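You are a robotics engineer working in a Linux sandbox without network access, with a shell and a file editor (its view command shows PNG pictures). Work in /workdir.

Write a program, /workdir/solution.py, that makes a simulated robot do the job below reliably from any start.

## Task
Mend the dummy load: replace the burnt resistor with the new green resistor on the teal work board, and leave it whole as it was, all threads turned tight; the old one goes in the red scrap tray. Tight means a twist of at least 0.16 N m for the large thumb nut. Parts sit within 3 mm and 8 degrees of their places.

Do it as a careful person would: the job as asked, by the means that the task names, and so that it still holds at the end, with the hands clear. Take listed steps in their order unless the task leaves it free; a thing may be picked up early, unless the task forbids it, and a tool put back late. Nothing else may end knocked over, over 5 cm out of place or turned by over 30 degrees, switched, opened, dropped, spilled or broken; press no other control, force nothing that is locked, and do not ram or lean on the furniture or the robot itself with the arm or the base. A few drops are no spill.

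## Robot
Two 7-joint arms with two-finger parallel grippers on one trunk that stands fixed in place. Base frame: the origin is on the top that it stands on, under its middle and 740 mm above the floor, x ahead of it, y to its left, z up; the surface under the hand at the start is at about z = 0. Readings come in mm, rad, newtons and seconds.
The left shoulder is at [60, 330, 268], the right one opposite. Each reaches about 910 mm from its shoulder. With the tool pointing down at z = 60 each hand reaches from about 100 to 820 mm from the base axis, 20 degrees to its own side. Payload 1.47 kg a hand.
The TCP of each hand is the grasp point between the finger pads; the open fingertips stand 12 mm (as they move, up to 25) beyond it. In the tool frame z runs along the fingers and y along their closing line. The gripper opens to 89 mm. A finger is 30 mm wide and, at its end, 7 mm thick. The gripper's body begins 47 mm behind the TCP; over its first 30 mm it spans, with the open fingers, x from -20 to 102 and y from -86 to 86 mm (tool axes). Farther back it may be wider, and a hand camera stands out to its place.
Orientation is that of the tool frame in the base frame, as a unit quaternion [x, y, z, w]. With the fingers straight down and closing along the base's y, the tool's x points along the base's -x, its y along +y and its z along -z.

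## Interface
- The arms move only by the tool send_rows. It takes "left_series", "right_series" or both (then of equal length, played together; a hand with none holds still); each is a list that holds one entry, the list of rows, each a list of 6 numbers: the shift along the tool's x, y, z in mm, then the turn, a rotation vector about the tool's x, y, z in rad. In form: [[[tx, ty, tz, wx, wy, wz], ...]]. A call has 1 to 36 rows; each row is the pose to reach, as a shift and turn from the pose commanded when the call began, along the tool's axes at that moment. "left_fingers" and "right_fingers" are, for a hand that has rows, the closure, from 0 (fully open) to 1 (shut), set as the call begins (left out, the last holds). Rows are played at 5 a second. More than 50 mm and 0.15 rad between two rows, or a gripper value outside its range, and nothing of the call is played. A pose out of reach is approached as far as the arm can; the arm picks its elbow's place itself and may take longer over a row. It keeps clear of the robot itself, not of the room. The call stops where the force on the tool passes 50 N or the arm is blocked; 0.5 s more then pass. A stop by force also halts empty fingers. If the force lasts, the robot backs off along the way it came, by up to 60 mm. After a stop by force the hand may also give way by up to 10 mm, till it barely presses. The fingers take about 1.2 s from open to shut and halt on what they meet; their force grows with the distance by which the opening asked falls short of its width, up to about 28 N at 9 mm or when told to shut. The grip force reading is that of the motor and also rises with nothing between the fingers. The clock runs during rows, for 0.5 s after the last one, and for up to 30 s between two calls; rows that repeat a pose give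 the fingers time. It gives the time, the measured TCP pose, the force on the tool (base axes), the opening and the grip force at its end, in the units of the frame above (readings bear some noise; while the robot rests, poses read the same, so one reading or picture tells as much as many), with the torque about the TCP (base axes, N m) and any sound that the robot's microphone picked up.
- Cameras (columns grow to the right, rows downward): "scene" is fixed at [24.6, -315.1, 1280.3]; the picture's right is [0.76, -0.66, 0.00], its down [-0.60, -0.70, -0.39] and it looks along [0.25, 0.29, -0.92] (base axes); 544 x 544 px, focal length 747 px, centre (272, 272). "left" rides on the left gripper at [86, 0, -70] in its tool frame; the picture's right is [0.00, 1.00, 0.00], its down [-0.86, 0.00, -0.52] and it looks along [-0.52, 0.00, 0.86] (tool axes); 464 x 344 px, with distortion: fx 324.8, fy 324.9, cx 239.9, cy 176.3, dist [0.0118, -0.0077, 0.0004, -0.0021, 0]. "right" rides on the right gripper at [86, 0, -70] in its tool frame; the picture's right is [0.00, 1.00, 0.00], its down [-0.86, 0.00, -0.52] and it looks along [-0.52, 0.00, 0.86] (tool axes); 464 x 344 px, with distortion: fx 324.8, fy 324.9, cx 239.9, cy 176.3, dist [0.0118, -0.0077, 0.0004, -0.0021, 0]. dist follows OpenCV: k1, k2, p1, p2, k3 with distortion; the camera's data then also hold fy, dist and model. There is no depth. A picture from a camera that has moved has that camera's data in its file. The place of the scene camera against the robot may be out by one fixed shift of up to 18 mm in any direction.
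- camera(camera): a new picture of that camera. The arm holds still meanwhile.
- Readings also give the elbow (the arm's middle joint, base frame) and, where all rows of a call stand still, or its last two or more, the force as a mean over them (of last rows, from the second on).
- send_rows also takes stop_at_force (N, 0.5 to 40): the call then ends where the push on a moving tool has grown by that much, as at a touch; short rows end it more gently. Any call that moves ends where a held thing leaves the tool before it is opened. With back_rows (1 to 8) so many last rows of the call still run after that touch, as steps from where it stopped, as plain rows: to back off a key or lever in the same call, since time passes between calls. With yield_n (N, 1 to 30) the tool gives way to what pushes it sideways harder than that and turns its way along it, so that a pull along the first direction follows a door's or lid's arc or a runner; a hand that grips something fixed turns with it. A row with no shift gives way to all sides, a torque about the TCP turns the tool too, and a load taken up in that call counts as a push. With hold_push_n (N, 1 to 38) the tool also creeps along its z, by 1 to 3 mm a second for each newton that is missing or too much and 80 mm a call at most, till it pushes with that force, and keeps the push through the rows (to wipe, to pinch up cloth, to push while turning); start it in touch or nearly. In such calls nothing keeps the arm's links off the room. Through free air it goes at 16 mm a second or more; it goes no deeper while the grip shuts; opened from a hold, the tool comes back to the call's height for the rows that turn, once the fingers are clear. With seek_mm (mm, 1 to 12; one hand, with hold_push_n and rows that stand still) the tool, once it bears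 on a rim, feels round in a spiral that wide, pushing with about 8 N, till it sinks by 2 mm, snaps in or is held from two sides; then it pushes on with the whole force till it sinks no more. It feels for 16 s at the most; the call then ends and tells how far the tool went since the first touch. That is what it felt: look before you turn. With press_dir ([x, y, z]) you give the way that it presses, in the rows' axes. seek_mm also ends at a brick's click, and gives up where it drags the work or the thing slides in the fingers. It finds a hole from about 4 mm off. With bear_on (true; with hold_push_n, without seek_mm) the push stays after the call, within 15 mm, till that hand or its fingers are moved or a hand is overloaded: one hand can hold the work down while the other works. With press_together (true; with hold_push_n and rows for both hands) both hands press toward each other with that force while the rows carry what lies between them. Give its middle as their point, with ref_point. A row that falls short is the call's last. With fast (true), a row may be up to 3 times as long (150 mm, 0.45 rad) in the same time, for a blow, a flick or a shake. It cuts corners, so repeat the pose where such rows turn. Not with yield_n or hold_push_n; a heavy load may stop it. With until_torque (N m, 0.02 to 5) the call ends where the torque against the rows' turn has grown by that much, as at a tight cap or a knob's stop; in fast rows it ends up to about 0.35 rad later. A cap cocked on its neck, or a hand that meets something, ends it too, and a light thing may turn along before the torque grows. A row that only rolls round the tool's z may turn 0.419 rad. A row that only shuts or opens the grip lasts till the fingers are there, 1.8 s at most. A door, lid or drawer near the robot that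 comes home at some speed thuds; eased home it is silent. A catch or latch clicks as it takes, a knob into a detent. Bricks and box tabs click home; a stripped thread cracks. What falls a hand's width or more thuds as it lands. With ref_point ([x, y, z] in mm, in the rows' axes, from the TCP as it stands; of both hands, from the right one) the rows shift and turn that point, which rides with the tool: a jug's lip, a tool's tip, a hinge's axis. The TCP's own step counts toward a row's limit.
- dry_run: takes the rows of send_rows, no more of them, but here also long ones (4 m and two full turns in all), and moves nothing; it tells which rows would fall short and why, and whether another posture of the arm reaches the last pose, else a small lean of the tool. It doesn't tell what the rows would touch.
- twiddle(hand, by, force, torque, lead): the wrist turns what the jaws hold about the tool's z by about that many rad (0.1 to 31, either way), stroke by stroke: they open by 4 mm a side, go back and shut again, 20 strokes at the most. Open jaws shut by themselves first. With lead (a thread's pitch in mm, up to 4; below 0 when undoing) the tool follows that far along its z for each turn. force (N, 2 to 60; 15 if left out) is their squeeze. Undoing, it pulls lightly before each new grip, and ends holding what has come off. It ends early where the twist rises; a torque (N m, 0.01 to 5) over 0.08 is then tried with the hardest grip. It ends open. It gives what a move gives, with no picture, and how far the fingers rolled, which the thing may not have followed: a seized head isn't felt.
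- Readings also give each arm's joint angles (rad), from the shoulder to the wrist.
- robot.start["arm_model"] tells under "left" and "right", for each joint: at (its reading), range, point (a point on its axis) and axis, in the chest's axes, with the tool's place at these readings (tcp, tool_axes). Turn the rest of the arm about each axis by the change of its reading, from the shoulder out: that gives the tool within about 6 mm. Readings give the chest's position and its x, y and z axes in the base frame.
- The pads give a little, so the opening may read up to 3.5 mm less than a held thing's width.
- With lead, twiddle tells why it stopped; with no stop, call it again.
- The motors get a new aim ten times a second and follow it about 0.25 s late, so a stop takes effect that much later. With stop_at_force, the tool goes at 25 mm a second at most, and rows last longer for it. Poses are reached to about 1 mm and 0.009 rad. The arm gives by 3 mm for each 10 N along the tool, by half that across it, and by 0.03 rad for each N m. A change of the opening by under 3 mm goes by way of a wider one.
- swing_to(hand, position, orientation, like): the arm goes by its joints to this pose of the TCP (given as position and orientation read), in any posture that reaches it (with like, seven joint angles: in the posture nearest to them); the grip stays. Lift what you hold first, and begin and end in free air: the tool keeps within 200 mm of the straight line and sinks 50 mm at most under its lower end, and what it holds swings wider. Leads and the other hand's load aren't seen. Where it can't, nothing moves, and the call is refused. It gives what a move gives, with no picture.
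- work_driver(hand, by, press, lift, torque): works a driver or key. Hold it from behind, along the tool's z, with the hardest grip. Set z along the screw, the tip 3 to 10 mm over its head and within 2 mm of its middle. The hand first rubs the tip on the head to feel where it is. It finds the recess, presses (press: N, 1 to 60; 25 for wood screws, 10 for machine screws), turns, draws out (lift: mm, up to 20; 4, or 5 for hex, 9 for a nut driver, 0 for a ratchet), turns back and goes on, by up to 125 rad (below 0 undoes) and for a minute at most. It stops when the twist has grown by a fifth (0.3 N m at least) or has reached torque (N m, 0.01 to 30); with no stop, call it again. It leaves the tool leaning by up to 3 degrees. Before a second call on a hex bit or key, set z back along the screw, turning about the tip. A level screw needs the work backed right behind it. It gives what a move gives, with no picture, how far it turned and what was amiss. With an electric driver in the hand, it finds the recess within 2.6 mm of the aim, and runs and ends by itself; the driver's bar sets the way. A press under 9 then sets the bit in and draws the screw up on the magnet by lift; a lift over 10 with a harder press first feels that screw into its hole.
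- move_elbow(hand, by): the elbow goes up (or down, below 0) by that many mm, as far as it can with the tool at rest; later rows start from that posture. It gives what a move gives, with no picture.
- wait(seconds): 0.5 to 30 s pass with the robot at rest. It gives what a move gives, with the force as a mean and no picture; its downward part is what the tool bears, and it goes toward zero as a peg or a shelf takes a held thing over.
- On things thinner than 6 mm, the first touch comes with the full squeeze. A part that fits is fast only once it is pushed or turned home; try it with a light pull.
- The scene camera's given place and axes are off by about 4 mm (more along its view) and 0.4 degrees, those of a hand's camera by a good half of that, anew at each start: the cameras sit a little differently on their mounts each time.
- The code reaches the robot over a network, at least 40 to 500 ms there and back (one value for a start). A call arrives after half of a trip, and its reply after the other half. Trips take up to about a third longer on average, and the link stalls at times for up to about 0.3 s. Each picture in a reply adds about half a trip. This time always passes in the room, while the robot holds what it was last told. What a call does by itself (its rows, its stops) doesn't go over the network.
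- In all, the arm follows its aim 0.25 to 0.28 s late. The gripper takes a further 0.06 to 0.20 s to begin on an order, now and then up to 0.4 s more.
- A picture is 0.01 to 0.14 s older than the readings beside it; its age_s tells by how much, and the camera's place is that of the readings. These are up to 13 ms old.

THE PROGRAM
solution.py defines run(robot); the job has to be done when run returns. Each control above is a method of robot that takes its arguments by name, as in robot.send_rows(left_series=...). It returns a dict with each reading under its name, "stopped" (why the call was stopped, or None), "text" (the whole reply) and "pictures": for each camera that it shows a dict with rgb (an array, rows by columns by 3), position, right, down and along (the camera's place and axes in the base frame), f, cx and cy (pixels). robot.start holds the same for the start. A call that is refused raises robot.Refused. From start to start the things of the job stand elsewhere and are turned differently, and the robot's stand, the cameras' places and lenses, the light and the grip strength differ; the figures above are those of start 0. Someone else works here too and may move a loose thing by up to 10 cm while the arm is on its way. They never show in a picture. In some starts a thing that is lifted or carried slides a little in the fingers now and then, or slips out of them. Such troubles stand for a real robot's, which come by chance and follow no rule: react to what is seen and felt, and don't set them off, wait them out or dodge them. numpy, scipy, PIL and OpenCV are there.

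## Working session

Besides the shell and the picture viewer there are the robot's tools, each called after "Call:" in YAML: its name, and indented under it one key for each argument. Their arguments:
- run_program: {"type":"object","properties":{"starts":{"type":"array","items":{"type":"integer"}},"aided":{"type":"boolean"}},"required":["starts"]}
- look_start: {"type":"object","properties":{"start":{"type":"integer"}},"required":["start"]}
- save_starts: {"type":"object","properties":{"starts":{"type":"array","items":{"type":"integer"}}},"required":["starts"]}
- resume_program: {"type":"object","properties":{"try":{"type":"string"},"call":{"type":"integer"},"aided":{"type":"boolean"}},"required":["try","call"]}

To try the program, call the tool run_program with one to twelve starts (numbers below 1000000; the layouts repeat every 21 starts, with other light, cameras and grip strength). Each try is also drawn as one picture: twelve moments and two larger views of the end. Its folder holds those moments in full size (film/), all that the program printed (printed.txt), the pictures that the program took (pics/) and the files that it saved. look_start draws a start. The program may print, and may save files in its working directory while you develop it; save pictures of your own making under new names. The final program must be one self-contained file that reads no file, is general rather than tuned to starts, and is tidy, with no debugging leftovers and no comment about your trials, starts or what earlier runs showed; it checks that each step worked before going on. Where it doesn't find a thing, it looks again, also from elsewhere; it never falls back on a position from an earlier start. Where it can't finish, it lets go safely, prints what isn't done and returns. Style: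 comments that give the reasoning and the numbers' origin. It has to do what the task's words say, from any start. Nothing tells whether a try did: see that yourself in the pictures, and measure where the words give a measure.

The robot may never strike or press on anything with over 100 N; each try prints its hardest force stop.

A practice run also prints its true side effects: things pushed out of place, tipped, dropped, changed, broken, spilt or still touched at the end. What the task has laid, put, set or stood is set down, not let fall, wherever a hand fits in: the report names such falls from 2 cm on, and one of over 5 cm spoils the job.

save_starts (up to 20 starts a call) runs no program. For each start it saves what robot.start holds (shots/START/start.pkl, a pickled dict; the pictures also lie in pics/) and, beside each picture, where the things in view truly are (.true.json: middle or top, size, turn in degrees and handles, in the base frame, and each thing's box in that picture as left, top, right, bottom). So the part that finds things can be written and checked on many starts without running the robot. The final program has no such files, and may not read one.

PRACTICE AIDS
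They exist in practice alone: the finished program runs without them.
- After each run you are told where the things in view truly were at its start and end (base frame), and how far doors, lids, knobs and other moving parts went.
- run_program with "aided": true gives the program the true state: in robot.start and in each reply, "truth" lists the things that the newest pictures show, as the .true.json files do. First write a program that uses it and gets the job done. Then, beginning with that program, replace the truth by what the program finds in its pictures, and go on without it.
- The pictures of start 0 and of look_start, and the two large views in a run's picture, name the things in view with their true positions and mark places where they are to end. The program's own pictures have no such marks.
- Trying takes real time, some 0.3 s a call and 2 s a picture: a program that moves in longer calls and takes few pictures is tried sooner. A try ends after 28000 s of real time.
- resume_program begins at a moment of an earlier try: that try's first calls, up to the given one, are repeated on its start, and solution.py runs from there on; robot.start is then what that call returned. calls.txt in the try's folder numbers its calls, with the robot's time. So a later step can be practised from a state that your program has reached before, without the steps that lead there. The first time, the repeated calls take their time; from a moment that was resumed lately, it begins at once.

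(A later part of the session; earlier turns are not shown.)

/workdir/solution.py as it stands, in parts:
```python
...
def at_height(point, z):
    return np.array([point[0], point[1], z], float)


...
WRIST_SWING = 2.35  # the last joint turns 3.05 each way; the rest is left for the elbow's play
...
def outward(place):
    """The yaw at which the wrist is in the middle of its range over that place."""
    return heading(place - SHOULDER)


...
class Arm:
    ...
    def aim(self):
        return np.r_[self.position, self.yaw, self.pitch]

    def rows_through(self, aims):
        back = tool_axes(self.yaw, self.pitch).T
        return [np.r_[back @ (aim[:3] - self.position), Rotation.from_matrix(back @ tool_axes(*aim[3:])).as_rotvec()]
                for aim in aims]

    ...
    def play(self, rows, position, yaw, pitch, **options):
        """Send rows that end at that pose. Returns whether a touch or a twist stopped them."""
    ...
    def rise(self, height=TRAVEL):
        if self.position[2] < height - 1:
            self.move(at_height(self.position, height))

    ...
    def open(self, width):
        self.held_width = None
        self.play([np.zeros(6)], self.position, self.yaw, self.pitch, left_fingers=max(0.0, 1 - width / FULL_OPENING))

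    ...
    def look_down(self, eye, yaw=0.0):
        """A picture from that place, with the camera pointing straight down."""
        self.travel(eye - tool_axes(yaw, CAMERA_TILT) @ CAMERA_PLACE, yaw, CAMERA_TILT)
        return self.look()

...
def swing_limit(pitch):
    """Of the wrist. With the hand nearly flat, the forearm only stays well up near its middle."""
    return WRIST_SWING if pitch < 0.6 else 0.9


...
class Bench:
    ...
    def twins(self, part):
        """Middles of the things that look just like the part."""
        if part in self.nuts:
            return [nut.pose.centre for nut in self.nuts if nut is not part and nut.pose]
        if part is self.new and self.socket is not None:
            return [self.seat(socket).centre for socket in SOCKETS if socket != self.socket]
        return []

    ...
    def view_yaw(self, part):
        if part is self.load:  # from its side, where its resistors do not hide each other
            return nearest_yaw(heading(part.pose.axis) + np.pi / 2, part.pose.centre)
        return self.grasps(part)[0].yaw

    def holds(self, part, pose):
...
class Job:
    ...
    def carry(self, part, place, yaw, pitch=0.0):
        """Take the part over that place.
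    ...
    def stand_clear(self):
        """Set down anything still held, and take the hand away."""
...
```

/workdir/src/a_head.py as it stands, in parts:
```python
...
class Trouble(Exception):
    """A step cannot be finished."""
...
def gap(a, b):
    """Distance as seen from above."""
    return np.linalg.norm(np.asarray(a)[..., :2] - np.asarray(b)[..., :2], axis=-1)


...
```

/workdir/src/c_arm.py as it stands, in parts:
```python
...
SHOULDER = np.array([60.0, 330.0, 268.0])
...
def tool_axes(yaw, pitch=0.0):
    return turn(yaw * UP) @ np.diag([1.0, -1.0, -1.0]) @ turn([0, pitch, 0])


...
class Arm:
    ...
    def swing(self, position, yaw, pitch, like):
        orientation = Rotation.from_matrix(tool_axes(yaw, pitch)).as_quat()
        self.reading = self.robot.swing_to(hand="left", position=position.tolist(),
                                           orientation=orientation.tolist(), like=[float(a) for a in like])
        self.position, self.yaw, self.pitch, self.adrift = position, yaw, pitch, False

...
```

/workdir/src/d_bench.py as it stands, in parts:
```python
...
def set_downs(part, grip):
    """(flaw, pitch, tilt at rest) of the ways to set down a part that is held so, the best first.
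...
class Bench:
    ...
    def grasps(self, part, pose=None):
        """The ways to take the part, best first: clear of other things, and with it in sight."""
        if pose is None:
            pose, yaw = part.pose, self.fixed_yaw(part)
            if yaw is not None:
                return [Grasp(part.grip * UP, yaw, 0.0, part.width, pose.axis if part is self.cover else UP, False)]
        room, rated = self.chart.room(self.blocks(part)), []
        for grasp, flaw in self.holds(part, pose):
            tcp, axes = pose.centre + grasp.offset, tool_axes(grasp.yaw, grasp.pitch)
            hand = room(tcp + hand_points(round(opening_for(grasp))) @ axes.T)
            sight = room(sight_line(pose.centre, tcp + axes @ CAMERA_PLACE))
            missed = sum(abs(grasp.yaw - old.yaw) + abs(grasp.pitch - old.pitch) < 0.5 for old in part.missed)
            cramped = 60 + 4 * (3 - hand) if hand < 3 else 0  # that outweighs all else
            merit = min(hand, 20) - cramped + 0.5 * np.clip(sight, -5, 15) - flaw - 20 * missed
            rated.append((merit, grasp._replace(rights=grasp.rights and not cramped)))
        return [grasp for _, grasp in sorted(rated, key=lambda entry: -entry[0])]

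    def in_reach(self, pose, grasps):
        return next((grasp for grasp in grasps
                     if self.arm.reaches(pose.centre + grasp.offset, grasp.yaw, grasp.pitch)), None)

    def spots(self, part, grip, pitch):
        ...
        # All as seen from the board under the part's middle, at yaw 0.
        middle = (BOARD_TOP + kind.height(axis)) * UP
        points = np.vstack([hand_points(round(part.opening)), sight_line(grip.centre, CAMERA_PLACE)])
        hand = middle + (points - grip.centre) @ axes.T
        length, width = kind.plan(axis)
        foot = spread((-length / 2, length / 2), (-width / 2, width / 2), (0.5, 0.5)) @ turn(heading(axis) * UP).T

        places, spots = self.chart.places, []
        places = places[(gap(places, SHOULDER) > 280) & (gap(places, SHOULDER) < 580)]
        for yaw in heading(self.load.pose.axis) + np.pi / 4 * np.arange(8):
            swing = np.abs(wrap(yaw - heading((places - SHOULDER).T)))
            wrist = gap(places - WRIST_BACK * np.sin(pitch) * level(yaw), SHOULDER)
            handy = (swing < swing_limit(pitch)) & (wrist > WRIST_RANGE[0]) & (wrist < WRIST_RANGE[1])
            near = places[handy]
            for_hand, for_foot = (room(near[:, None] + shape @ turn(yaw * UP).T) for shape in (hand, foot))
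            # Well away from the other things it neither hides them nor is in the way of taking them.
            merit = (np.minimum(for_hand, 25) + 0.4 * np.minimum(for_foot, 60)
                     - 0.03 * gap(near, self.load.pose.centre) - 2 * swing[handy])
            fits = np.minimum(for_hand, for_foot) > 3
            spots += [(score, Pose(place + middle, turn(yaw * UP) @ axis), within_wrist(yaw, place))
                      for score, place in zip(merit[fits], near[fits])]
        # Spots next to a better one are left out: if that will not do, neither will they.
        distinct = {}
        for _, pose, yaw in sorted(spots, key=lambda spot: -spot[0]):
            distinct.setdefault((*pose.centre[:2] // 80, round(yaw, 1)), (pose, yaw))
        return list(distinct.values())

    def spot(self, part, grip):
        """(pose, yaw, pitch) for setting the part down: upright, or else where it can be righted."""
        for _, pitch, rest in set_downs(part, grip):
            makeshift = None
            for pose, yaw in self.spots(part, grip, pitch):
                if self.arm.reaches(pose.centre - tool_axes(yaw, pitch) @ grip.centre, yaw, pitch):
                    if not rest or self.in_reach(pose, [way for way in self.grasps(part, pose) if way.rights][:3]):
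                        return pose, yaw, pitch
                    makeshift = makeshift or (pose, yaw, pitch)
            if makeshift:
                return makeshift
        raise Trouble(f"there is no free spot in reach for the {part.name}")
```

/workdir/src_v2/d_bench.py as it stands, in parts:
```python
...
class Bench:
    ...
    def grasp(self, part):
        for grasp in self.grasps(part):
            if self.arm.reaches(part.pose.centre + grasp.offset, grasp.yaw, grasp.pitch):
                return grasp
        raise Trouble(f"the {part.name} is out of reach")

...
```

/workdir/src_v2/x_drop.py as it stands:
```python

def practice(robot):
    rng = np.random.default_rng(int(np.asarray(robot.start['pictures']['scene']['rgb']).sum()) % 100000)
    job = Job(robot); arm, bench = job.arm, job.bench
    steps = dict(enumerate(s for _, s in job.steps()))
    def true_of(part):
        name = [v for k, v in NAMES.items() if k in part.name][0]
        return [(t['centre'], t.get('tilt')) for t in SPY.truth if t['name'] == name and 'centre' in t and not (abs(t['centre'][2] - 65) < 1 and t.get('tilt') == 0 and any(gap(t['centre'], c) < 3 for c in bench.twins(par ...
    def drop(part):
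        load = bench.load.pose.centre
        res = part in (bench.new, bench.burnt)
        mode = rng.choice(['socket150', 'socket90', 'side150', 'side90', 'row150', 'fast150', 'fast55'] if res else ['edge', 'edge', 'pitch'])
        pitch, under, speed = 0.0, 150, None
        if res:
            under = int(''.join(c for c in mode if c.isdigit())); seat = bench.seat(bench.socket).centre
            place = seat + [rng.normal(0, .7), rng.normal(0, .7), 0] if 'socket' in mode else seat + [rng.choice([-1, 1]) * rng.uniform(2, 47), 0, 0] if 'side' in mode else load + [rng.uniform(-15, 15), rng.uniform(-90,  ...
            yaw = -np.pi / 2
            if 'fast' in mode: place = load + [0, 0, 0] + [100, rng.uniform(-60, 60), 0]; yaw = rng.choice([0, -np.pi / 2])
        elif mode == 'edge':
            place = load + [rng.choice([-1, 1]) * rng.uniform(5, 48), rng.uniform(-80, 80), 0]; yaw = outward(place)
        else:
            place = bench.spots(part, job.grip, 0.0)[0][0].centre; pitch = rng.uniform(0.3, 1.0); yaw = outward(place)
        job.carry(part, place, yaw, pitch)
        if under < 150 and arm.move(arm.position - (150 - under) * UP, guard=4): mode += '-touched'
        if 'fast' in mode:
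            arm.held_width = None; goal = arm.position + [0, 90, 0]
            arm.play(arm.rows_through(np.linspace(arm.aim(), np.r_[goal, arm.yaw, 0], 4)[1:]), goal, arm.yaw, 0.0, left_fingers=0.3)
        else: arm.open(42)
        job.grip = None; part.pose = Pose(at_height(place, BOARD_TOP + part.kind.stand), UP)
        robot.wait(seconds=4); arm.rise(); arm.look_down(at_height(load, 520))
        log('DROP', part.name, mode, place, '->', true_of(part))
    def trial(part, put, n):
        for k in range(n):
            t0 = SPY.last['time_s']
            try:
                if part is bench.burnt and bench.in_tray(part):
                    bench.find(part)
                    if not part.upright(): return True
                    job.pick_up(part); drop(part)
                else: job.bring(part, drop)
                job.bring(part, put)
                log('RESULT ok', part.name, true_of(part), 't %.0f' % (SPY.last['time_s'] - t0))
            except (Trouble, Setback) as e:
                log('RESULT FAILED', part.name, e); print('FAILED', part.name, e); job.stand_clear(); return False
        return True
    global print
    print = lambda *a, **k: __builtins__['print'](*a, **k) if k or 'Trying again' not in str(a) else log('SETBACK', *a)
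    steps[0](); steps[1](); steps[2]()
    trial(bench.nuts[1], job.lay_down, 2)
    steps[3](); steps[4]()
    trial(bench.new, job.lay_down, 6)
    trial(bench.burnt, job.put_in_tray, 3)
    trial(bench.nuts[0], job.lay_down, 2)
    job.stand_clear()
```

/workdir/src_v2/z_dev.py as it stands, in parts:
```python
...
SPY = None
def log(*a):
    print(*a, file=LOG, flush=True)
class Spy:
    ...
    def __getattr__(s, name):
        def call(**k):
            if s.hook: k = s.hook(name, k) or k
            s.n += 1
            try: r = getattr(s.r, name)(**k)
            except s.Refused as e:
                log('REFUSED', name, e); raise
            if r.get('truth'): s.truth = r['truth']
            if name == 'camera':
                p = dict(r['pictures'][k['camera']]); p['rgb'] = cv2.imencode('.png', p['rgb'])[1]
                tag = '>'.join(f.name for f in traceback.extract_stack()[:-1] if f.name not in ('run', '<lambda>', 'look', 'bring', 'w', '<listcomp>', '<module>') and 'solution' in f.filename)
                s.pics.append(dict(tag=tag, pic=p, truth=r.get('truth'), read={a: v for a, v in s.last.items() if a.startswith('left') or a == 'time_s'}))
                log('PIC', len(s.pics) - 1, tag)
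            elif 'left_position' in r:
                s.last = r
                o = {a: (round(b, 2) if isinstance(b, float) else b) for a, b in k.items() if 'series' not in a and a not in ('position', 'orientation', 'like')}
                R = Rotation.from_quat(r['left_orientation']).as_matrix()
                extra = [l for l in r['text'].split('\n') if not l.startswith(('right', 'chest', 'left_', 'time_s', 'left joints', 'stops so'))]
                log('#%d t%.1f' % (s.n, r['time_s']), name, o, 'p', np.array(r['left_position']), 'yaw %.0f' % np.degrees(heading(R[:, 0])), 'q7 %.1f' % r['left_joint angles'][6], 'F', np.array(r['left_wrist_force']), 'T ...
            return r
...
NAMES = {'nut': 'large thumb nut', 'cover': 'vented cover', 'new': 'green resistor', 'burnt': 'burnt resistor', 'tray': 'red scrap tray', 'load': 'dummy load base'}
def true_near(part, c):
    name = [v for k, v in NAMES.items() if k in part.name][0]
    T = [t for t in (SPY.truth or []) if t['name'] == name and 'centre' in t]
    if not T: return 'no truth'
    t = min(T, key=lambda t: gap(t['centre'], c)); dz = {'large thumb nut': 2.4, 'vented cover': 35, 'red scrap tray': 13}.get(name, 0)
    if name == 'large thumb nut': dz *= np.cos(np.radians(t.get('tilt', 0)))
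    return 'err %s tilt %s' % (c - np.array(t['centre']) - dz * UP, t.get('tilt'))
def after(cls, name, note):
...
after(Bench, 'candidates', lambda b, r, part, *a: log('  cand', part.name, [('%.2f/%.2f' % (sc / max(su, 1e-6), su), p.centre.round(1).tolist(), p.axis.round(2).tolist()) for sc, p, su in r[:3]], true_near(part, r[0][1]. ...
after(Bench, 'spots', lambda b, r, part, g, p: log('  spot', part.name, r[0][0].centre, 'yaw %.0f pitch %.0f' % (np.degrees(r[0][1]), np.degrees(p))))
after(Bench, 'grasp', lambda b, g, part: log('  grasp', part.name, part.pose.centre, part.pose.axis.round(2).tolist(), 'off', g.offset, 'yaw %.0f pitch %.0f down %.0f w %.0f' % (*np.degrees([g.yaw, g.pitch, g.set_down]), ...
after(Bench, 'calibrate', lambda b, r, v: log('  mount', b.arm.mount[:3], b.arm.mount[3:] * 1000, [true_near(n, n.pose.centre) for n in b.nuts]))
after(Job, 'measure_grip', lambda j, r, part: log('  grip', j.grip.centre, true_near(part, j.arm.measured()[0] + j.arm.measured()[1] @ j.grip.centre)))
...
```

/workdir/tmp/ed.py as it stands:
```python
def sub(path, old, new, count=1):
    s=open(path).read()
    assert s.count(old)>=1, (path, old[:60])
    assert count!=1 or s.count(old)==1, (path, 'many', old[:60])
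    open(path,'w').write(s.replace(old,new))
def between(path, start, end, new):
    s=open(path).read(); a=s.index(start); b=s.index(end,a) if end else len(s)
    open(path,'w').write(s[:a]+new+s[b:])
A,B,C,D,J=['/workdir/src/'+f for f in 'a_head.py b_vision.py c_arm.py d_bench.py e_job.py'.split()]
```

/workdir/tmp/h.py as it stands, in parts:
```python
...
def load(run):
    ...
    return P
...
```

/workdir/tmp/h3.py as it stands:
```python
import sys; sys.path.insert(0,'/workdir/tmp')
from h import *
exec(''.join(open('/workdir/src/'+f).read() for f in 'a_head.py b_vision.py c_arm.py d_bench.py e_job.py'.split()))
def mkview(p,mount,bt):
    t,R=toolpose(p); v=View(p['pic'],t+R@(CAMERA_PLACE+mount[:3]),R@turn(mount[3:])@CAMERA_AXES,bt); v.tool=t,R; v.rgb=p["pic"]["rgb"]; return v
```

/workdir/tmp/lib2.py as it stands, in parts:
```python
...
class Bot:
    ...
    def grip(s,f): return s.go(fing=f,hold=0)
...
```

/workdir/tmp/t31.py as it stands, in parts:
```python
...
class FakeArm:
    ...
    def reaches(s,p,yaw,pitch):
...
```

View /workdir/tmp/m.png

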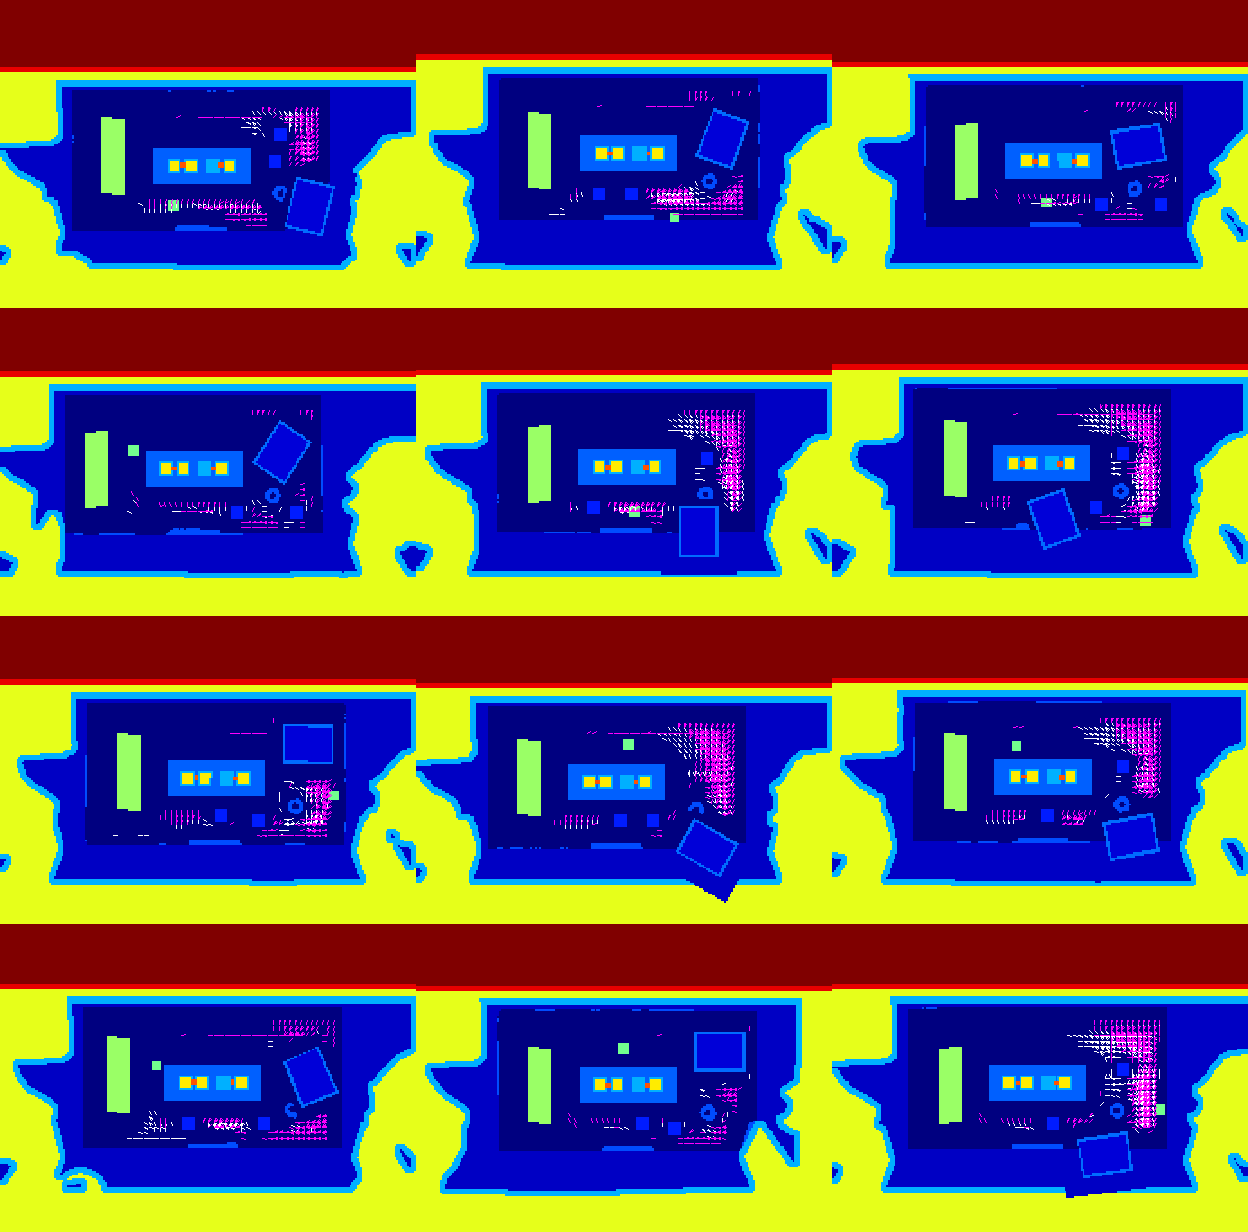

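```bash
cd /workdir/tmp && python3 - <<'E'
from ed import *
sub(D,"cramped = 60 + 4 * (3 - hand) if hand < 3 else 0  # that outweighs all else","cramped = 15 * (4 - hand) if hand < 4 else 0  # from the first cell on, that outweighs all else")
sub(D,"(gap(places, SHOULDER) < 580)]","(gap(places, SHOULDER) < 660)]")
sub(D,'''            merit = (np.minimum(for_hand, 25) + 0.4 * np.minimum(for_foot, 60)
                     - 0.03 * gap(near, self.load.pose.centre) - 2 * swing[handy])
''','''            merit = (np.minimum(for_hand, 25) + 0.4 * np.minimum(for_foot, 60) - 2 * swing[handy]
                     - 0.03 * gap(near, self.load.pose.centre) - 0.3 * np.maximum(gap(near, SHOULDER) - 570, 0))
''')
sub(D,"// 80, round","// 48, round")
between(D,'    def spot(self, part, grip):',None,'''    def spot(self, part, grip):
        """(pose, yaw, pitch) for setting the part down: upright, or else where it can be righted."""
        def can_right(pose):
            return self.in_reach(pose, [grasp for grasp in self.grasps(part, pose) if grasp.rights][:3])

        for _, pitch, rest in set_downs(part, grip):
            spots = self.spots(part, grip, pitch)
            promising = (spot for spot in spots if rest and can_right(spot[0]))
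            for pose, yaw in itertools.chain(promising, spots):
                if self.arm.reaches(pose.centre - tool_axes(yaw, pitch) @ grip.centre, yaw, pitch):
                    return pose, yaw, pitch
        raise Trouble(f"there is no free spot in reach for the {part.name}")
''')
E
export OMP_NUM_THREADS=1 OPENBLAS_NUM_THREADS=1; timeout 560 python3 t31.py 0 > o0.txt 2>&1 & timeout 560 python3 t31.py 1 > o1.txt 2>&1; wait; cat o0.txt o1.txt | awk '/setup/{next} {n=gsub(/\[p/,"[p"); k=substr($0,3,6)" "($0~/ 180 at/?180:90); c[k" steps "n]++} /LOOP|NOREACH|NOSPOT|Error|room -|[0-9][0-9]s /{print} END{for(x in c) print x,c[x]}' | sort
```

```text
  first  180 at [-54.  94.  14.]: [p0 w25 room -12 > p0 t180] [p45 w25 room 24 R > p-30 t90] [p0 w25 room 17 R > p-30 t47] [p15 w25 room 14 R > p-32 t0] 7s 21 dry
  first  180 at [-59. -46.  14.]: [p45 w25 room -8 > p-30 t90] [p-15 w25 room 12 R > p45 t0] 4s 5 dry
  first  180 at [-60.  28.  14.]: [p45 w25 room -8 > p-30 t90] [p0 w25 room 40 R > p-30 t47] [p15 w25 room 24 R > p-32 t0] 4s 9 dry
  first  180 at [123.  46.  14.]: [p30 w25 room -4 > p30 t180] [p45 w25 room 36 R > p-30 t90] [p30 w27 room 32 R > p-30 t0] 4s 14 dry
  new re 90 at [  49. -145.   18.]: [p0 w35 room -4 > p-0 t90] [p45 w19 room 11 R > p-45 t0] 4s 5 dry
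  new re 90 at [ 94. -12.  18.]: [p15 w64 room -4 > p6 t90] [p45 w19 room 8 R > p-45 t0] 4s 5 dry
  new re 90 at [-135. -105.   18.]: [p0 w35 room 18 > p0 t90] [p45 w19 room 4 R > p-45 t0] 12s 5 dry
  new re 90 at [-24. -32.  42.]: [p30 w64 room -4 > p2 t90] [p45 w19 room 8 R > p-45 t0] 3s 5 dry
  new re 90 at [104.  18.  18.]: [p15 w19 room -4 > p15 t90] [p45 w19 room 8 R > p-45 t0] 4s 5 dry
  new re 90 at [149. -17.  18.]: [p45 w67 room -12 > p45 t90] [p45 w19 room 9 R > p-45 t0] 2s 5 dry
  new re 90 at [85. 71. 18.]: [p15 w35 room -4 > p15 t90] [p-30 w19 room 16 R > p60 t0] 3s 5 dry
  second 180 at [   2. -119.   14.]: [p0 w25 room -8 > p0 t180] [p45 w25 room 24 R > p-30 t90] [p0 w25 room 17 R > p-30 t47] [p15 w25 room 14 R > p-32 t0] 7s 17 dry
  second 180 at [ -17. -144.   14.]: [p-30 w25 room -4 > p45 t90] [p0 w25 room 20 R > p60 t0] 2s 7 dry
  second 180 at [ 161. -152.   14.]: [p60 w25 room -8 > p-15 t90] [p45 w25 room 28 R > p-30 t0] 3s 5 dry
  second 180 at [ 60. -34.  14.]: [p0 w25 room -4 > p0 t180] [p45 w25 room 20 R > p-30 t90] [p-15 w25 room 12 R > p45 t0] 5s 8 dry
  second 180 at [-58. -72.  14.]: [p45 w25 room -12 > p-30 t90] [p45 w26 room 16 R > p-30 t0] 3s 5 dry
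  second 180 at [120. -51.  14.]: [p30 w25 room -4 > p30 t180] [p45 w25 room 21 R > p-30 t90] [p0 w25 room 12 R > p-30 t47] [p-15 w25 room 16 R > p-32 t0] 7s 16 dry
first  180 steps 2 2
first  180 steps 3 6
first  180 steps 4 4
first  90 steps 1 3
first  90 steps 2 9
new re 90 steps 1 5
new re 90 steps 2 31
second 180 steps 2 3
second 180 steps 3 7
second 180 steps 4 2
second 90 steps 1 3
second 90 steps 2 9
```

```bash
cd /workdir/tmp && python3 - <<'E'
from ed import *
sub(D,'''    """Of the wrist. With the hand nearly flat, the forearm only stays well up near its middle."""
    return WRIST_SWING if pitch < 0.6 else 0.9''','''    """Of the wrist. With the hand nearly flat, the forearm only stays well up near its middle."""
    return WRIST_SWING + 0.3 if pitch < 0.6 else 0.9''')
sub(D,'''        return self.grasps(part)[0].yaw
''','''        grasps = self.grasps(part)
        return (self.in_reach(part.pose, grasps[:12]) or grasps[0]).yaw
''')
Z='/workdir/src/z_dev.py'
between(Z,"after(Bench, 'spots'","after(Bench, 'calibrate'","""after(Bench, 'spot', lambda b, r, part, g: log('  spot', part.name, r[0].centre, r[0].axis.round(2).tolist(), 'yaw %.0f pitch %.0f' % (np.degrees(r[1]), np.degrees(r[2]))))
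after(Job, 'reach_for', lambda j, g, part: log('  grasp', part.name, part.pose.centre, part.pose.axis.round(2).tolist(), 'off', g.offset, 'yaw %.0f pitch %.0f w %.0f' % (*np.degrees([g.yaw, g.pitch]), g.width), g.rights, true_near(part, part.pose.centre)))
""")
sub(Z,"'q7 %.1f' % r['left_joint angles'][6]","'q3 %.1f q7 %.1f' % (r['left_joint angles'][2], r['left_joint angles'][6])")
open('/workdir/src/x_drop.py','w').write('''
def practice(robot):
    rng = np.random.default_rng(int(np.asarray(robot.start['pictures']['scene']['rgb']).sum()) % 100000)
    job = Job(robot); arm, bench = job.arm, job.bench
    steps = dict(enumerate(s for _, s in job.steps()))
    def true_of(part):
        name = [v for k, v in NAMES.items() if k in part.name][0]
        return [(t['centre'], t.get('tilt')) for t in SPY.truth if t['name'] == name and 'centre' in t and not any(gap(t['centre'], c) < 5 for c in bench.twins(part))]
    def drop(part):
        load = bench.load.pose.centre
        res = part in (bench.new, bench.burnt)
        mode = rng.choice(['socket', 'side', 'side', 'lane', 'lane'] if res else ['edge', 'edge', 'pitch'])
        pitch = 0.0
        if res:
            seat = bench.seat(bench.socket).centre
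            place = seat + [rng.normal(0, .7), rng.normal(0, .7), 0] if 'socket' in mode else seat + [rng.choice([-1, 1]) * rng.uniform(2, 47), 0, 0] if 'side' in mode else load + [rng.choice([-80, 80]), rng.uniform(-120, 120), 0]
            yaw = -np.pi / 2
        elif mode == 'edge':
            place = load + [rng.choice([-1, 1]) * rng.uniform(18, 45), rng.uniform(-80, 80), 0]; yaw = outward(place)
        else:
            place = load + [rng.choice([-90, 90]), rng.uniform(-120, 120), 0]; pitch = rng.uniform(0.3, 1.0); yaw = outward(place)
        job.carry(part, place, yaw, pitch)
        if 'lane' in mode:
            arm.held_width = None; goal = arm.position + [0, 90, 0]
            arm.play(arm.rows_through(np.linspace(arm.aim(), np.r_[goal, arm.yaw, 0], 4)[1:]), goal, arm.yaw, 0.0, left_fingers=0.3)
        else: arm.open(42)
        job.grip = None
        robot.wait(seconds=3); arm.rise(); arm.look_down(at_height(load, 520))
        log('DROP', part.name, mode, place, '->', true_of(part))
    _bring = job.bring
    plan = {'first nut:lay_down': 0, 'second nut:lay_down': 1, 'burnt resistor:put_in_tray': 1, 'new resistor:plug_in': 1, 'first nut:screw_on': 1}
    def bring(part, put):
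        key = part.name + ':' + put.__name__ if put.__name__ != 'w' else part.name + ':' + put.__kwdefaults__['_n'] if put.__kwdefaults__ else None
        for k in list(plan):
            if k.startswith(part.name) and plan[k] and (('screw' in k) == (bench.socket is not None and part in bench.nuts)):
                plan[k] -= 1; t0 = SPY.last['time_s']
                _bring(part, drop); _bring(part, put)
                log('RESULT ok', part.name, 't %.0f' % (SPY.last['time_s'] - t0)); return
        _bring(part, put)
    job.bring = bring
    global print
    print = lambda *a, **k: __builtins__['print'](*a, **k) if k or 'Trying again' not in str(a) else log('SETBACK', *a)
    try:
        for s in steps.values(): s()
        print('all done')
    except (Trouble, Setback) as e:
        log('RESULT FAILED', e); print('FAILED', e)
    job.stand_clear()
''')
sub('/workdir/src/x_drop.py',"        key = part.name + ':' + put.__name__ if put.__name__ != 'w' else part.name + ':' + put.__kwdefaults__['_n'] if put.__kwdefaults__ else None\n","")
E
cd /workdir && ./build.sh z_dev.py x_drop.py && python3 -m pyflakes solution.py 2>&1 | head
```

```text
1686 ../solution.py
python3.13: No module named pyflakes
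```

Call:
run_program:
  starts: [10,23,24,25,28,30]
  aided: true

```text
start 10: the program ran to its end; ended at 1252 s after 825 calls; force stops 0; side effects: load burnt was dropped, not set down; picture: runs/016_start10/film.png
truly, at the start (base frame, mm): green resistor middle [224.0, 97.0, 41.0], turned 153.0 degrees; vented cover middle [314.0, 36.0, 68.0], turned -90.0 degrees; large thumb nut middle [314.0, 79.0, 110.0], turned -90.0 degrees; large thumb nut middle [314.0, -7.0, 110.0], turned -90.0 degrees; red scrap tray top [223.0, -205.0, 13.0], turned 166.0 degrees; red scrap tray middle [223.0, -205.0, 22.0], turned -14.0 degrees; dummy load base middle [314.0, 28.0, 64.0], turned -90.0 degrees; dummy load leaflet middle [608.0, 31.0, 133.0], turned -92.0 degrees; teal work board middle [324.0, 36.0, 12.0], turned -90.0 degrees; green t-shirt middle [279.0, -418.0, 42.0], its own corners (two of the hem, then the upper outer ends) [[243.0, -297.0, 2.0], [145.0, -451.0, 11.0], [215.0, -476.0, 11.0], [293.0, -364.0, 1.0]], the middle of its top edge [227.0, -523.0, 8.0], 12% lying open; folded blue t-shirt middle [532.0, 487.0, 29.0], turned -89.0 degrees; orange t-shirt middle [228.0, 498.0, 51.0], its own corners (two of the hem, then the upper outer ends) [[229.0, 584.0, 1.0], [200.0, 546.0, 2.0], [137.0, 420.0, 1.0], [157.0, 564.0, 1.0]], the middle of its top edge [191.0, 444.0, 77.0], 11% lying open; folded blue t-shirt middle [538.0, 494.0, 10.0], turned -91.0 degrees
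truly, at the end (base frame, mm): green resistor middle [314.0, 98.0, 65.0], turned -90.0 degrees; green resistor middle [314.0, 60.0, 65.0], turned -90.0 degrees; green resistor middle [224.0, 97.0, 41.0], turned 153.0 degrees; green resistor middle [314.0, -26.0, 65.0], turned -90.0 degrees; vented cover middle [406.0, 31.0, 44.0], turned -90.0 degrees; large thumb nut middle [369.0, -150.0, 16.0], turned 85.0 degrees; large thumb nut middle [336.0, 235.0, 16.0], turned 158.0 degrees; burnt resistor middle [477.0, 28.0, 19.0], turned -98.0 degrees; red scrap tray top [223.0, -205.0, 13.0], turned 166.0 degrees; dummy load leaflet middle [609.0, 31.0, 133.0], turned -92.0 degrees; dummy load base middle [314.0, 28.0, 64.0], turned -90.0 degrees; teal work board middle [324.0, 36.0, 12.0], turned -90.0 degrees; red scrap tray middle [223.0, -205.0, 22.0], turned -14.0 degrees
FAILED the burnt resistor did not get there in 12 tries
wall 1778 sim 1252 pics 154

start 23: the program ran to its end; ended at 2686 s after 1774 calls; force stops 0; side effects: load burnt was dropped, not set down; picture: runs/016_start23/film.png
truly, at the start (base frame, mm): green resistor middle [271.0, 153.0, 41.0], turned -107.0 degrees; vented cover middle [364.0, 136.0, 68.0], turned -90.0 degrees; large thumb nut middle [364.0, 179.0, 110.0], turned -90.0 degrees; large thumb nut middle [364.0, 93.0, 110.0], turned -90.0 degrees; red scrap tray top [397.0, -49.0, 13.0], turned 100.0 degrees; red scrap tray middle [397.0, -49.0, 22.0], turned -80.0 degrees; dummy load base middle [364.0, 128.0, 64.0], turned -90.0 degrees; teal work board middle [374.0, 136.0, 12.0], turned -90.0 degrees; dummy load leaflet middle [652.0, 113.0, 133.0], turned -90.0 degrees; green t-shirt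 middle [329.0, -318.0, 42.0], its own corners (two of the hem, then the upper outer ends) [[293.0, -197.0, 2.0], [195.0, -351.0, 11.0], [265.0, -376.0, 11.0], [343.0, -264.0, 1.0]], the middle of its top edge [277.0, -423.0, 8.0], 12% lying open; orange t-shirt middle [278.0, 598.0, 51.0], its own corners (two of the hem, then the upper outer ends) [[279.0, 684.0, 1.0], [250.0, 646.0, 2.0], [187.0, 520.0, 1.0], [207.0, 664.0, 1.0]], the middle of its top edge [241.0, 544.0, 77.0], 11% lying open
truly, at the end (base frame, mm): green resistor middle [364.0, 198.0, 65.0], turned -90.0 degrees; green resistor middle [364.0, 160.0, 65.0], turned -90.0 degrees; green resistor middle [271.0, 153.0, 41.0], turned -107.0 degrees; green resistor middle [364.0, 74.0, 65.0], turned -90.0 degrees; vented cover middle [463.0, 137.0, 44.0], turned -90.0 degrees; large thumb nut middle [415.0, 329.0, 16.0], turned 22.0 degrees; burnt resistor middle [296.0, 213.0, 19.0], turned -164.0 degrees; red scrap tray top [397.0, -49.0, 13.0], turned 100.0 degrees; orange t-shirt middle [278.0, 598.0, 51.0], its own corners (two of the hem, then the upper outer ends) [[279.0, 684.0, 1.0], [250.0, 646.0, 2.0], [187.0, 520.0, 1.0], [207.0, 664.0, 1.0]], the middle of its top edge [241.0, 544.0, 77.0], 11% lying open
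FAILED the burnt resistor did not get there in 12 tries
wall 3920 sim 2686 pics 444

start 24: the program ran to its end; ended at 448 s after 267 calls; force stops 0; side effects: none; picture: runs/016_start24/film.png
truly, at the start (base frame, mm): green resistor middle [404.0, 270.0, 41.0], turned -74.0 degrees; vented cover middle [364.0, 136.0, 68.0], turned -90.0 degrees; large thumb nut middle [364.0, 179.0, 110.0], turned -90.0 degrees; large thumb nut middle [364.0, 93.0, 110.0], turned -90.0 degrees; red scrap tray top [401.0, -61.0, 13.0], turned -33.0 degrees; folded blue t-shirt middle [582.0, 587.0, 29.0], turned -89.0 degrees; red scrap tray middle [401.0, -61.0, 22.0], turned 147.0 degrees; orange t-shirt middle [278.0, 598.0, 51.0], its own corners (two of the hem, then the upper outer ends) [[279.0, 684.0, 1.0], [250.0, 646.0, 2.0], [187.0, 520.0, 1.0], [207.0, 664.0, 1.0]], the middle of its top edge [241.0, 544.0, 77.0], 11% lying open; folded blue t-shirt middle [588.0, 594.0, 10.0], turned -91.0 degrees; dummy load base middle [364.0, 128.0, 64.0], turned -90.0 degrees; teal work board middle [374.0, 136.0, 12.0], turned -90.0 degrees; dummy load leaflet middle [654.0, 119.0, 133.0], turned -92.0 degrees; green t-shirt middle [329.0, -318.0, 42.0], its own corners (two of the hem, then the upper outer ends) [[293.0, -197.0, 2.0], [195.0, -351.0, 11.0], [265.0, -376.0, 11.0], [343.0, -264.0, 1.0]], the middle of its top edge [277.0, -423.0, 8.0], 12% lying open
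truly, at the end (base frame, mm): green resistor middle [364.0, 198.0, 65.0], turned -90.0 degrees; green resistor middle [364.0, 160.0, 65.0], turned -90.0 degrees; green resistor middle [404.0, 270.0, 41.0], turned -74.0 degrees; green resistor middle [364.0, 74.0, 65.0], turned -90.0 degrees; vented cover middle [377.0, 409.0, 32.0], turned -10.0 degrees; large thumb nut middle [264.0, -91.0, 16.0], turned 23.0 degrees; large thumb nut middle [277.0, 127.0, 16.0], turned 40.0 degrees; burnt resistor middle [364.0, 112.0, 65.0], turned -90.0 degrees; red scrap tray top [401.0, -61.0, 13.0], turned -33.0 degrees; red scrap tray middle [401.0, -61.0, 22.0], turned 147.0 degrees; dummy load base middle [364.0, 128.0, 64.0], turned -90.0 degrees; green t-shirt middle [329.0, -318.0, 42.0], its own corners (two of the hem, then the upper outer ends) [[293.0, -197.0, 2.0], [195.0, -351.0, 11.0], [265.0, -376.0, 11.0], [343.0, -264.0, 1.0]], the middle of its top edge [277.0, -423.0, 8.0], 12% lying open; teal work board middle [374.0, 136.0, 12.0], turned -90.0 degrees
FAILED the cover is nowhere to be seen
wall 641 sim 448 pics 49

start 25: the program ran to its end; ended at 6384 s after 3658 calls; force stops 0; side effects: load burnt was dropped, not set down; picture: runs/016_start25/film.png
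truly, at the start (base frame, mm): green resistor middle [263.0, 20.0, 41.0], turned 32.0 degrees; vented cover middle [364.0, 36.0, 68.0], turned -90.0 degrees; large thumb nut middle [364.0, 79.0, 110.0], turned -90.0 degrees; large thumb nut middle [364.0, -7.0, 110.0], turned -90.0 degrees; red scrap tray top [219.0, -124.0, 13.0], turned -1.0 degrees; dummy load base middle [364.0, 28.0, 64.0], turned -90.0 degrees; dummy load leaflet middle [655.0, 46.0, 133.0], turned -89.0 degrees; teal work board middle [374.0, 36.0, 12.0], turned -90.0 degrees; red scrap tray middle [219.0, -124.0, 22.0], turned 179.0 degrees; green t-shirt middle [329.0, -418.0, 42.0], its own corners (two of the hem, then the upper outer ends) [[293.0, -297.0, 2.0], [195.0, -451.0, 11.0], [265.0, -476.0, 11.0], [343.0, -364.0, 1.0]], the middle of its top edge [277.0, -523.0, 8.0], 12% lying open; folded blue t-shirt middle [582.0, 487.0, 29.0], turned -89.0 degrees; orange t-shirt middle [278.0, 498.0, 51.0], its own corners (two of the hem, then the upper outer ends) [[279.0, 584.0, 1.0], [250.0, 546.0, 2.0], [187.0, 420.0, 1.0], [207.0, 564.0, 1.0]], the middle of its top edge [241.0, 444.0, 77.0], 11% lying open; folded blue t-shirt middle [588.0, 494.0, 10.0], turned -91.0 degrees
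truly, at the end (base frame, mm): green resistor middle [364.0, 98.0, 65.0], turned -90.0 degrees; green resistor middle [364.0, 60.0, 65.0], turned -90.0 degrees; green resistor middle [263.0, 20.0, 41.0], turned 32.0 degrees; green resistor middle [364.0, -26.0, 65.0], turned -90.0 degrees; vented cover middle [373.0, 229.0, 44.0], turned 0.0 degrees; large thumb nut middle [397.0, -143.0, 16.0], turned 31.0 degrees; large thumb nut middle [278.0, 121.0, 16.0], turned -88.0 degrees; burnt resistor middle [282.0, -13.0, 19.0], turned 0.0 degrees; red scrap tray top [242.0, -126.0, 18.0], turned 2.0 degrees; dummy load base middle [364.0, 28.0, 64.0], turned -90.0 degrees; red scrap tray middle [240.0, -126.0, 27.0], turned -178.0 degrees; teal work board middle [374.0, 36.0, 12.0], turned -90.0 degrees; dummy load leaflet middle [655.0, 46.0, 133.0], turned -89.0 degrees
FAILED the burnt resistor did not get there in 12 tries
wall 8502 sim 6384 pics 1007

start 28: the program ran to its end; ended at 3692 s after 2434 calls; force stops 0; side effects: load burnt was dropped, not set down; picture: runs/016_start28/film.png
truly, at the start (base frame, mm): green resistor middle [447.0, -40.0, 41.0], turned -38.0 degrees; vented cover middle [364.0, -14.0, 68.0], turned -90.0 degrees; large thumb nut middle [364.0, 29.0, 110.0], turned -90.0 degrees; large thumb nut middle [364.0, -57.0, 110.0], turned -90.0 degrees; red scrap tray top [217.0, -215.0, 13.0], turned -120.0 degrees; red scrap tray middle [217.0, -215.0, 22.0], turned 60.0 degrees; dummy load base middle [364.0, -22.0, 64.0], turned -90.0 degrees; teal work board middle [374.0, -14.0, 12.0], turned -90.0 degrees; green t-shirt middle [329.0, -468.0, 42.0], its own corners (two of the hem, then the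 upper outer ends) [[293.0, -347.0, 2.0], [195.0, -501.0, 11.0], [265.0, -526.0, 11.0], [343.0, -414.0, 1.0]], the middle of its top edge [277.0, -573.0, 8.0], 12% lying open; dummy load leaflet middle [662.0, -4.0, 133.0], turned -91.0 degrees
truly, at the end (base frame, mm): green resistor middle [364.0, 48.0, 65.0], turned -90.0 degrees; green resistor middle [364.0, 10.0, 65.0], turned -90.0 degrees; green resistor middle [447.0, -41.0, 41.0], turned -45.0 degrees; green resistor middle [364.0, -76.0, 65.0], turned -90.0 degrees; vented cover middle [459.0, 85.0, 44.0], turned -90.0 degrees; large thumb nut middle [376.0, -167.0, 16.0], turned -7.0 degrees; large thumb nut middle [351.0, 181.0, 16.0], turned 112.0 degrees; burnt resistor middle [290.0, -38.0, 19.0], turned -91.0 degrees; red scrap tray top [218.0, -215.0, 13.0], turned -120.0 degrees; red scrap tray middle [218.0, -215.0, 22.0], turned 60.0 degrees; dummy load base middle [364.0, -22.0, 64.0], turned -90.0 degrees; teal work board middle [374.0, -14.0, 12.0], turned -90.0 degrees; green t-shirt middle [329.0, -468.0, 42.0], its own corners (two of the hem, then the upper outer ends) [[293.0, -347.0, 2.0], [195.0, -501.0, 11.0], [265.0, -526.0, 11.0], [343.0, -414.0, 1.0]], the middle of its top edge [277.0, -573.0, 8.0], 12% lying open
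FAILED the burnt resistor is nowhere to be seen
wall 5805 sim 3691 pics 631

start 30: the program ran to its end; ended at 1692 s after 1018 calls; force stops 0; side effects: load burnt was dropped, not set down; picture: runs/016_start30/film.png
truly, at the start (base frame, mm): green resistor middle [433.0, 95.0, 41.0], turned -176.0 degrees; vented cover middle [364.0, 36.0, 68.0], turned -90.0 degrees; large thumb nut middle [364.0, 79.0, 110.0], turned -90.0 degrees; large thumb nut middle [364.0, -7.0, 110.0], turned -90.0 degrees; red scrap tray top [229.0, -161.0, 13.0], turned 101.0 degrees; dummy load base middle [364.0, 28.0, 64.0], turned -90.0 degrees; red scrap tray middle [229.0, -161.0, 22.0], turned -79.0 degrees; teal work board middle [374.0, 36.0, 12.0], turned -90.0 degrees; green t-shirt middle [329.0, -418.0, 42.0], its own corners (two of the hem, then the upper outer ends) [[293.0, -297.0, 2.0], [195.0, -451.0, 11.0], [265.0, -476.0, 11.0], [343.0, -364.0, 1.0]], the middle of its top edge [277.0, -523.0, 8.0], 12% lying open; dummy load leaflet middle [666.0, 57.0, 133.0], turned -89.0 degrees; orange t-shirt middle [278.0, 498.0, 51.0], its own corners (two of the hem, then the upper outer ends) [[279.0, 584.0, 1.0], [250.0, 546.0, 2.0], [187.0, 420.0, 1.0], [207.0, 564.0, 1.0]], the middle of its top edge [241.0, 444.0, 77.0], 11% lying open
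truly, at the end (base frame, mm): green resistor middle [364.0, 98.0, 65.0], turned -90.0 degrees; green resistor middle [364.0, 60.0, 65.0], turned -90.0 degrees; green resistor middle [433.0, 95.0, 41.0], turned -176.0 degrees; green resistor middle [364.0, -26.0, 65.0], turned -90.0 degrees; vented cover middle [378.0, 230.0, 44.0], turned 0.0 degrees; large thumb nut middle [390.0, -141.0, 16.0], turned 33.0 degrees; large thumb nut middle [282.0, 29.0, 16.0], turned 41.0 degrees; burnt resistor middle [277.0, -39.0, 19.0], turned -11.0 degrees; red scrap tray top [229.0, -161.0, 13.0], turned 101.0 degrees; orange t-shirt middle [278.0, 498.0, 51.0], its own corners (two of the hem, then the upper outer ends) [[279.0, 584.0, 1.0], [250.0, 546.0, 2.0], [187.0, 420.0, 1.0], [207.0, 564.0, 1.0]], the middle of its top edge [241.0, 444.0, 77.0], 11% lying open; folded blue t-shirt middle [582.0, 487.0, 29.0], turned -89.0 degrees; dummy load base middle [364.0, 28.0, 64.0], turned -90.0 degrees; teal work board middle [374.0, 36.0, 12.0], turned -90.0 degrees; folded blue t-shirt middle [588.0, 494.0, 10.0], turned -91.0 degrees
FAILED the burnt resistor is nowhere to be seen
wall 2292 sim 1692 pics 268
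```

```bash
cd /workdir && for r in runs/016_*; do echo "== $r"; grep -E "DROP|RESULT" $r/log.txt | cut -c1-170; grep -E "SETBACK" $r/log.txt | cut -c1-110 | uniq -c | head -14; done
```

```text
== runs/016_start10
DROP second nut pitch [404.   90.9 103. ] -> [([370.0, 29.0, 21.0], 90)]
RESULT ok second nut t 220
DROP burnt resistor lane [394.   15.4  33. ] -> [([477.0, 28.0, 19.0], 91)]
RESULT FAILED the burnt resistor did not get there in 12 tries
      1 SETBACK The second nut: it has to be stood up first. Trying again.
      3 SETBACK The burnt resistor: the fingers could not get round it. Trying again.
      2 SETBACK The burnt resistor: the fingers did not shut on it. Trying again.
      1 SETBACK The burnt resistor: the fingers could not get round it. Trying again.
      1 SETBACK The burnt resistor: the fingers did not shut on it. Trying again.
      1 SETBACK The burnt resistor: the fingers could not get round it. Trying again.
      4 SETBACK The burnt resistor: the fingers did not shut on it. Trying again.
== runs/016_start23
DROP second nut edge [319.5  69.6 103. ] -> [([224.0, 83.0, 16.0], 180)]
RESULT ok second nut t 279
DROP burnt resistor lane [284.1 238.1  33. ] -> [([296.0, 213.0, 19.0], 90)]
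RESULT FAILED the burnt resistor did not get there in 12 tries
      2 SETBACK The second nut: it has to be stood up first. Trying again.
      1 SETBACK The burnt resistor: the fingers did not shut on it. Trying again.
      7 SETBACK The burnt resistor: the fingers could not get round it. Trying again.
      4 SETBACK The burnt resistor: the fingers did not shut on it. Trying again.
== runs/016_start24
DROP second nut edge [331.   74.1 103. ] -> [([317.0, 21.0, 16.0], 0)]
RESULT ok second nut t 157
RESULT FAILED the cover is nowhere to be seen
      1 SETBACK The cover: it slipped out of the fingers. Trying again.
== runs/016_start25
DROP second nut edge [382.6  72.8 103. ] -> [([382.0, 73.0, 110.0], 0)]
RESULT ok second nut t 169
DROP burnt resistor lane [284.4  22.1  33. ] -> [([282.0, -13.0, 19.0], 90)]
RESULT FAILED the burnt resistor did not get there in 12 tries
      3 SETBACK The burnt resistor: the fingers could not get round it. Trying again.
      2 SETBACK The burnt resistor: the fingers did not shut on it. Trying again.
      1 SETBACK The burnt resistor: the fingers could not get round it. Trying again.
      1 SETBACK The burnt resistor: the fingers did not shut on it. Trying again.
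      5 SETBACK The burnt resistor: the fingers could not get round it. Trying again.
== runs/016_start28
DROP second nut pitch [453.9 -74.7 103. ] -> [([465.0, -80.0, 21.0], 90)]
RESULT ok second nut t 229
DROP burnt resistor side [341.3 -37.8  65. ] -> [([290.0, -38.0, 19.0], 90)]
RESULT FAILED the burnt resistor is nowhere to be seen
      1 SETBACK The second nut: it has to be stood up first. Trying again.
      4 SETBACK The burnt resistor: the fingers could not get round it. Trying again.
      1 SETBACK The burnt resistor: the fingers did not shut on it. Trying again.
      6 SETBACK The burnt resistor: the fingers could not get round it. Trying again.
== runs/016_start30
DROP second nut edge [327.5  72.9 103. ] -> [([328.0, 73.0, 40.0], 0)]
RESULT ok second nut t 175
DROP burnt resistor side [318.2  12.   65. ] -> [([277.0, -39.0, 19.0], 90)]
RESULT FAILED the burnt resistor is nowhere to be seen
      3 SETBACK The burnt resistor: the fingers could not get round it. Trying again.
```

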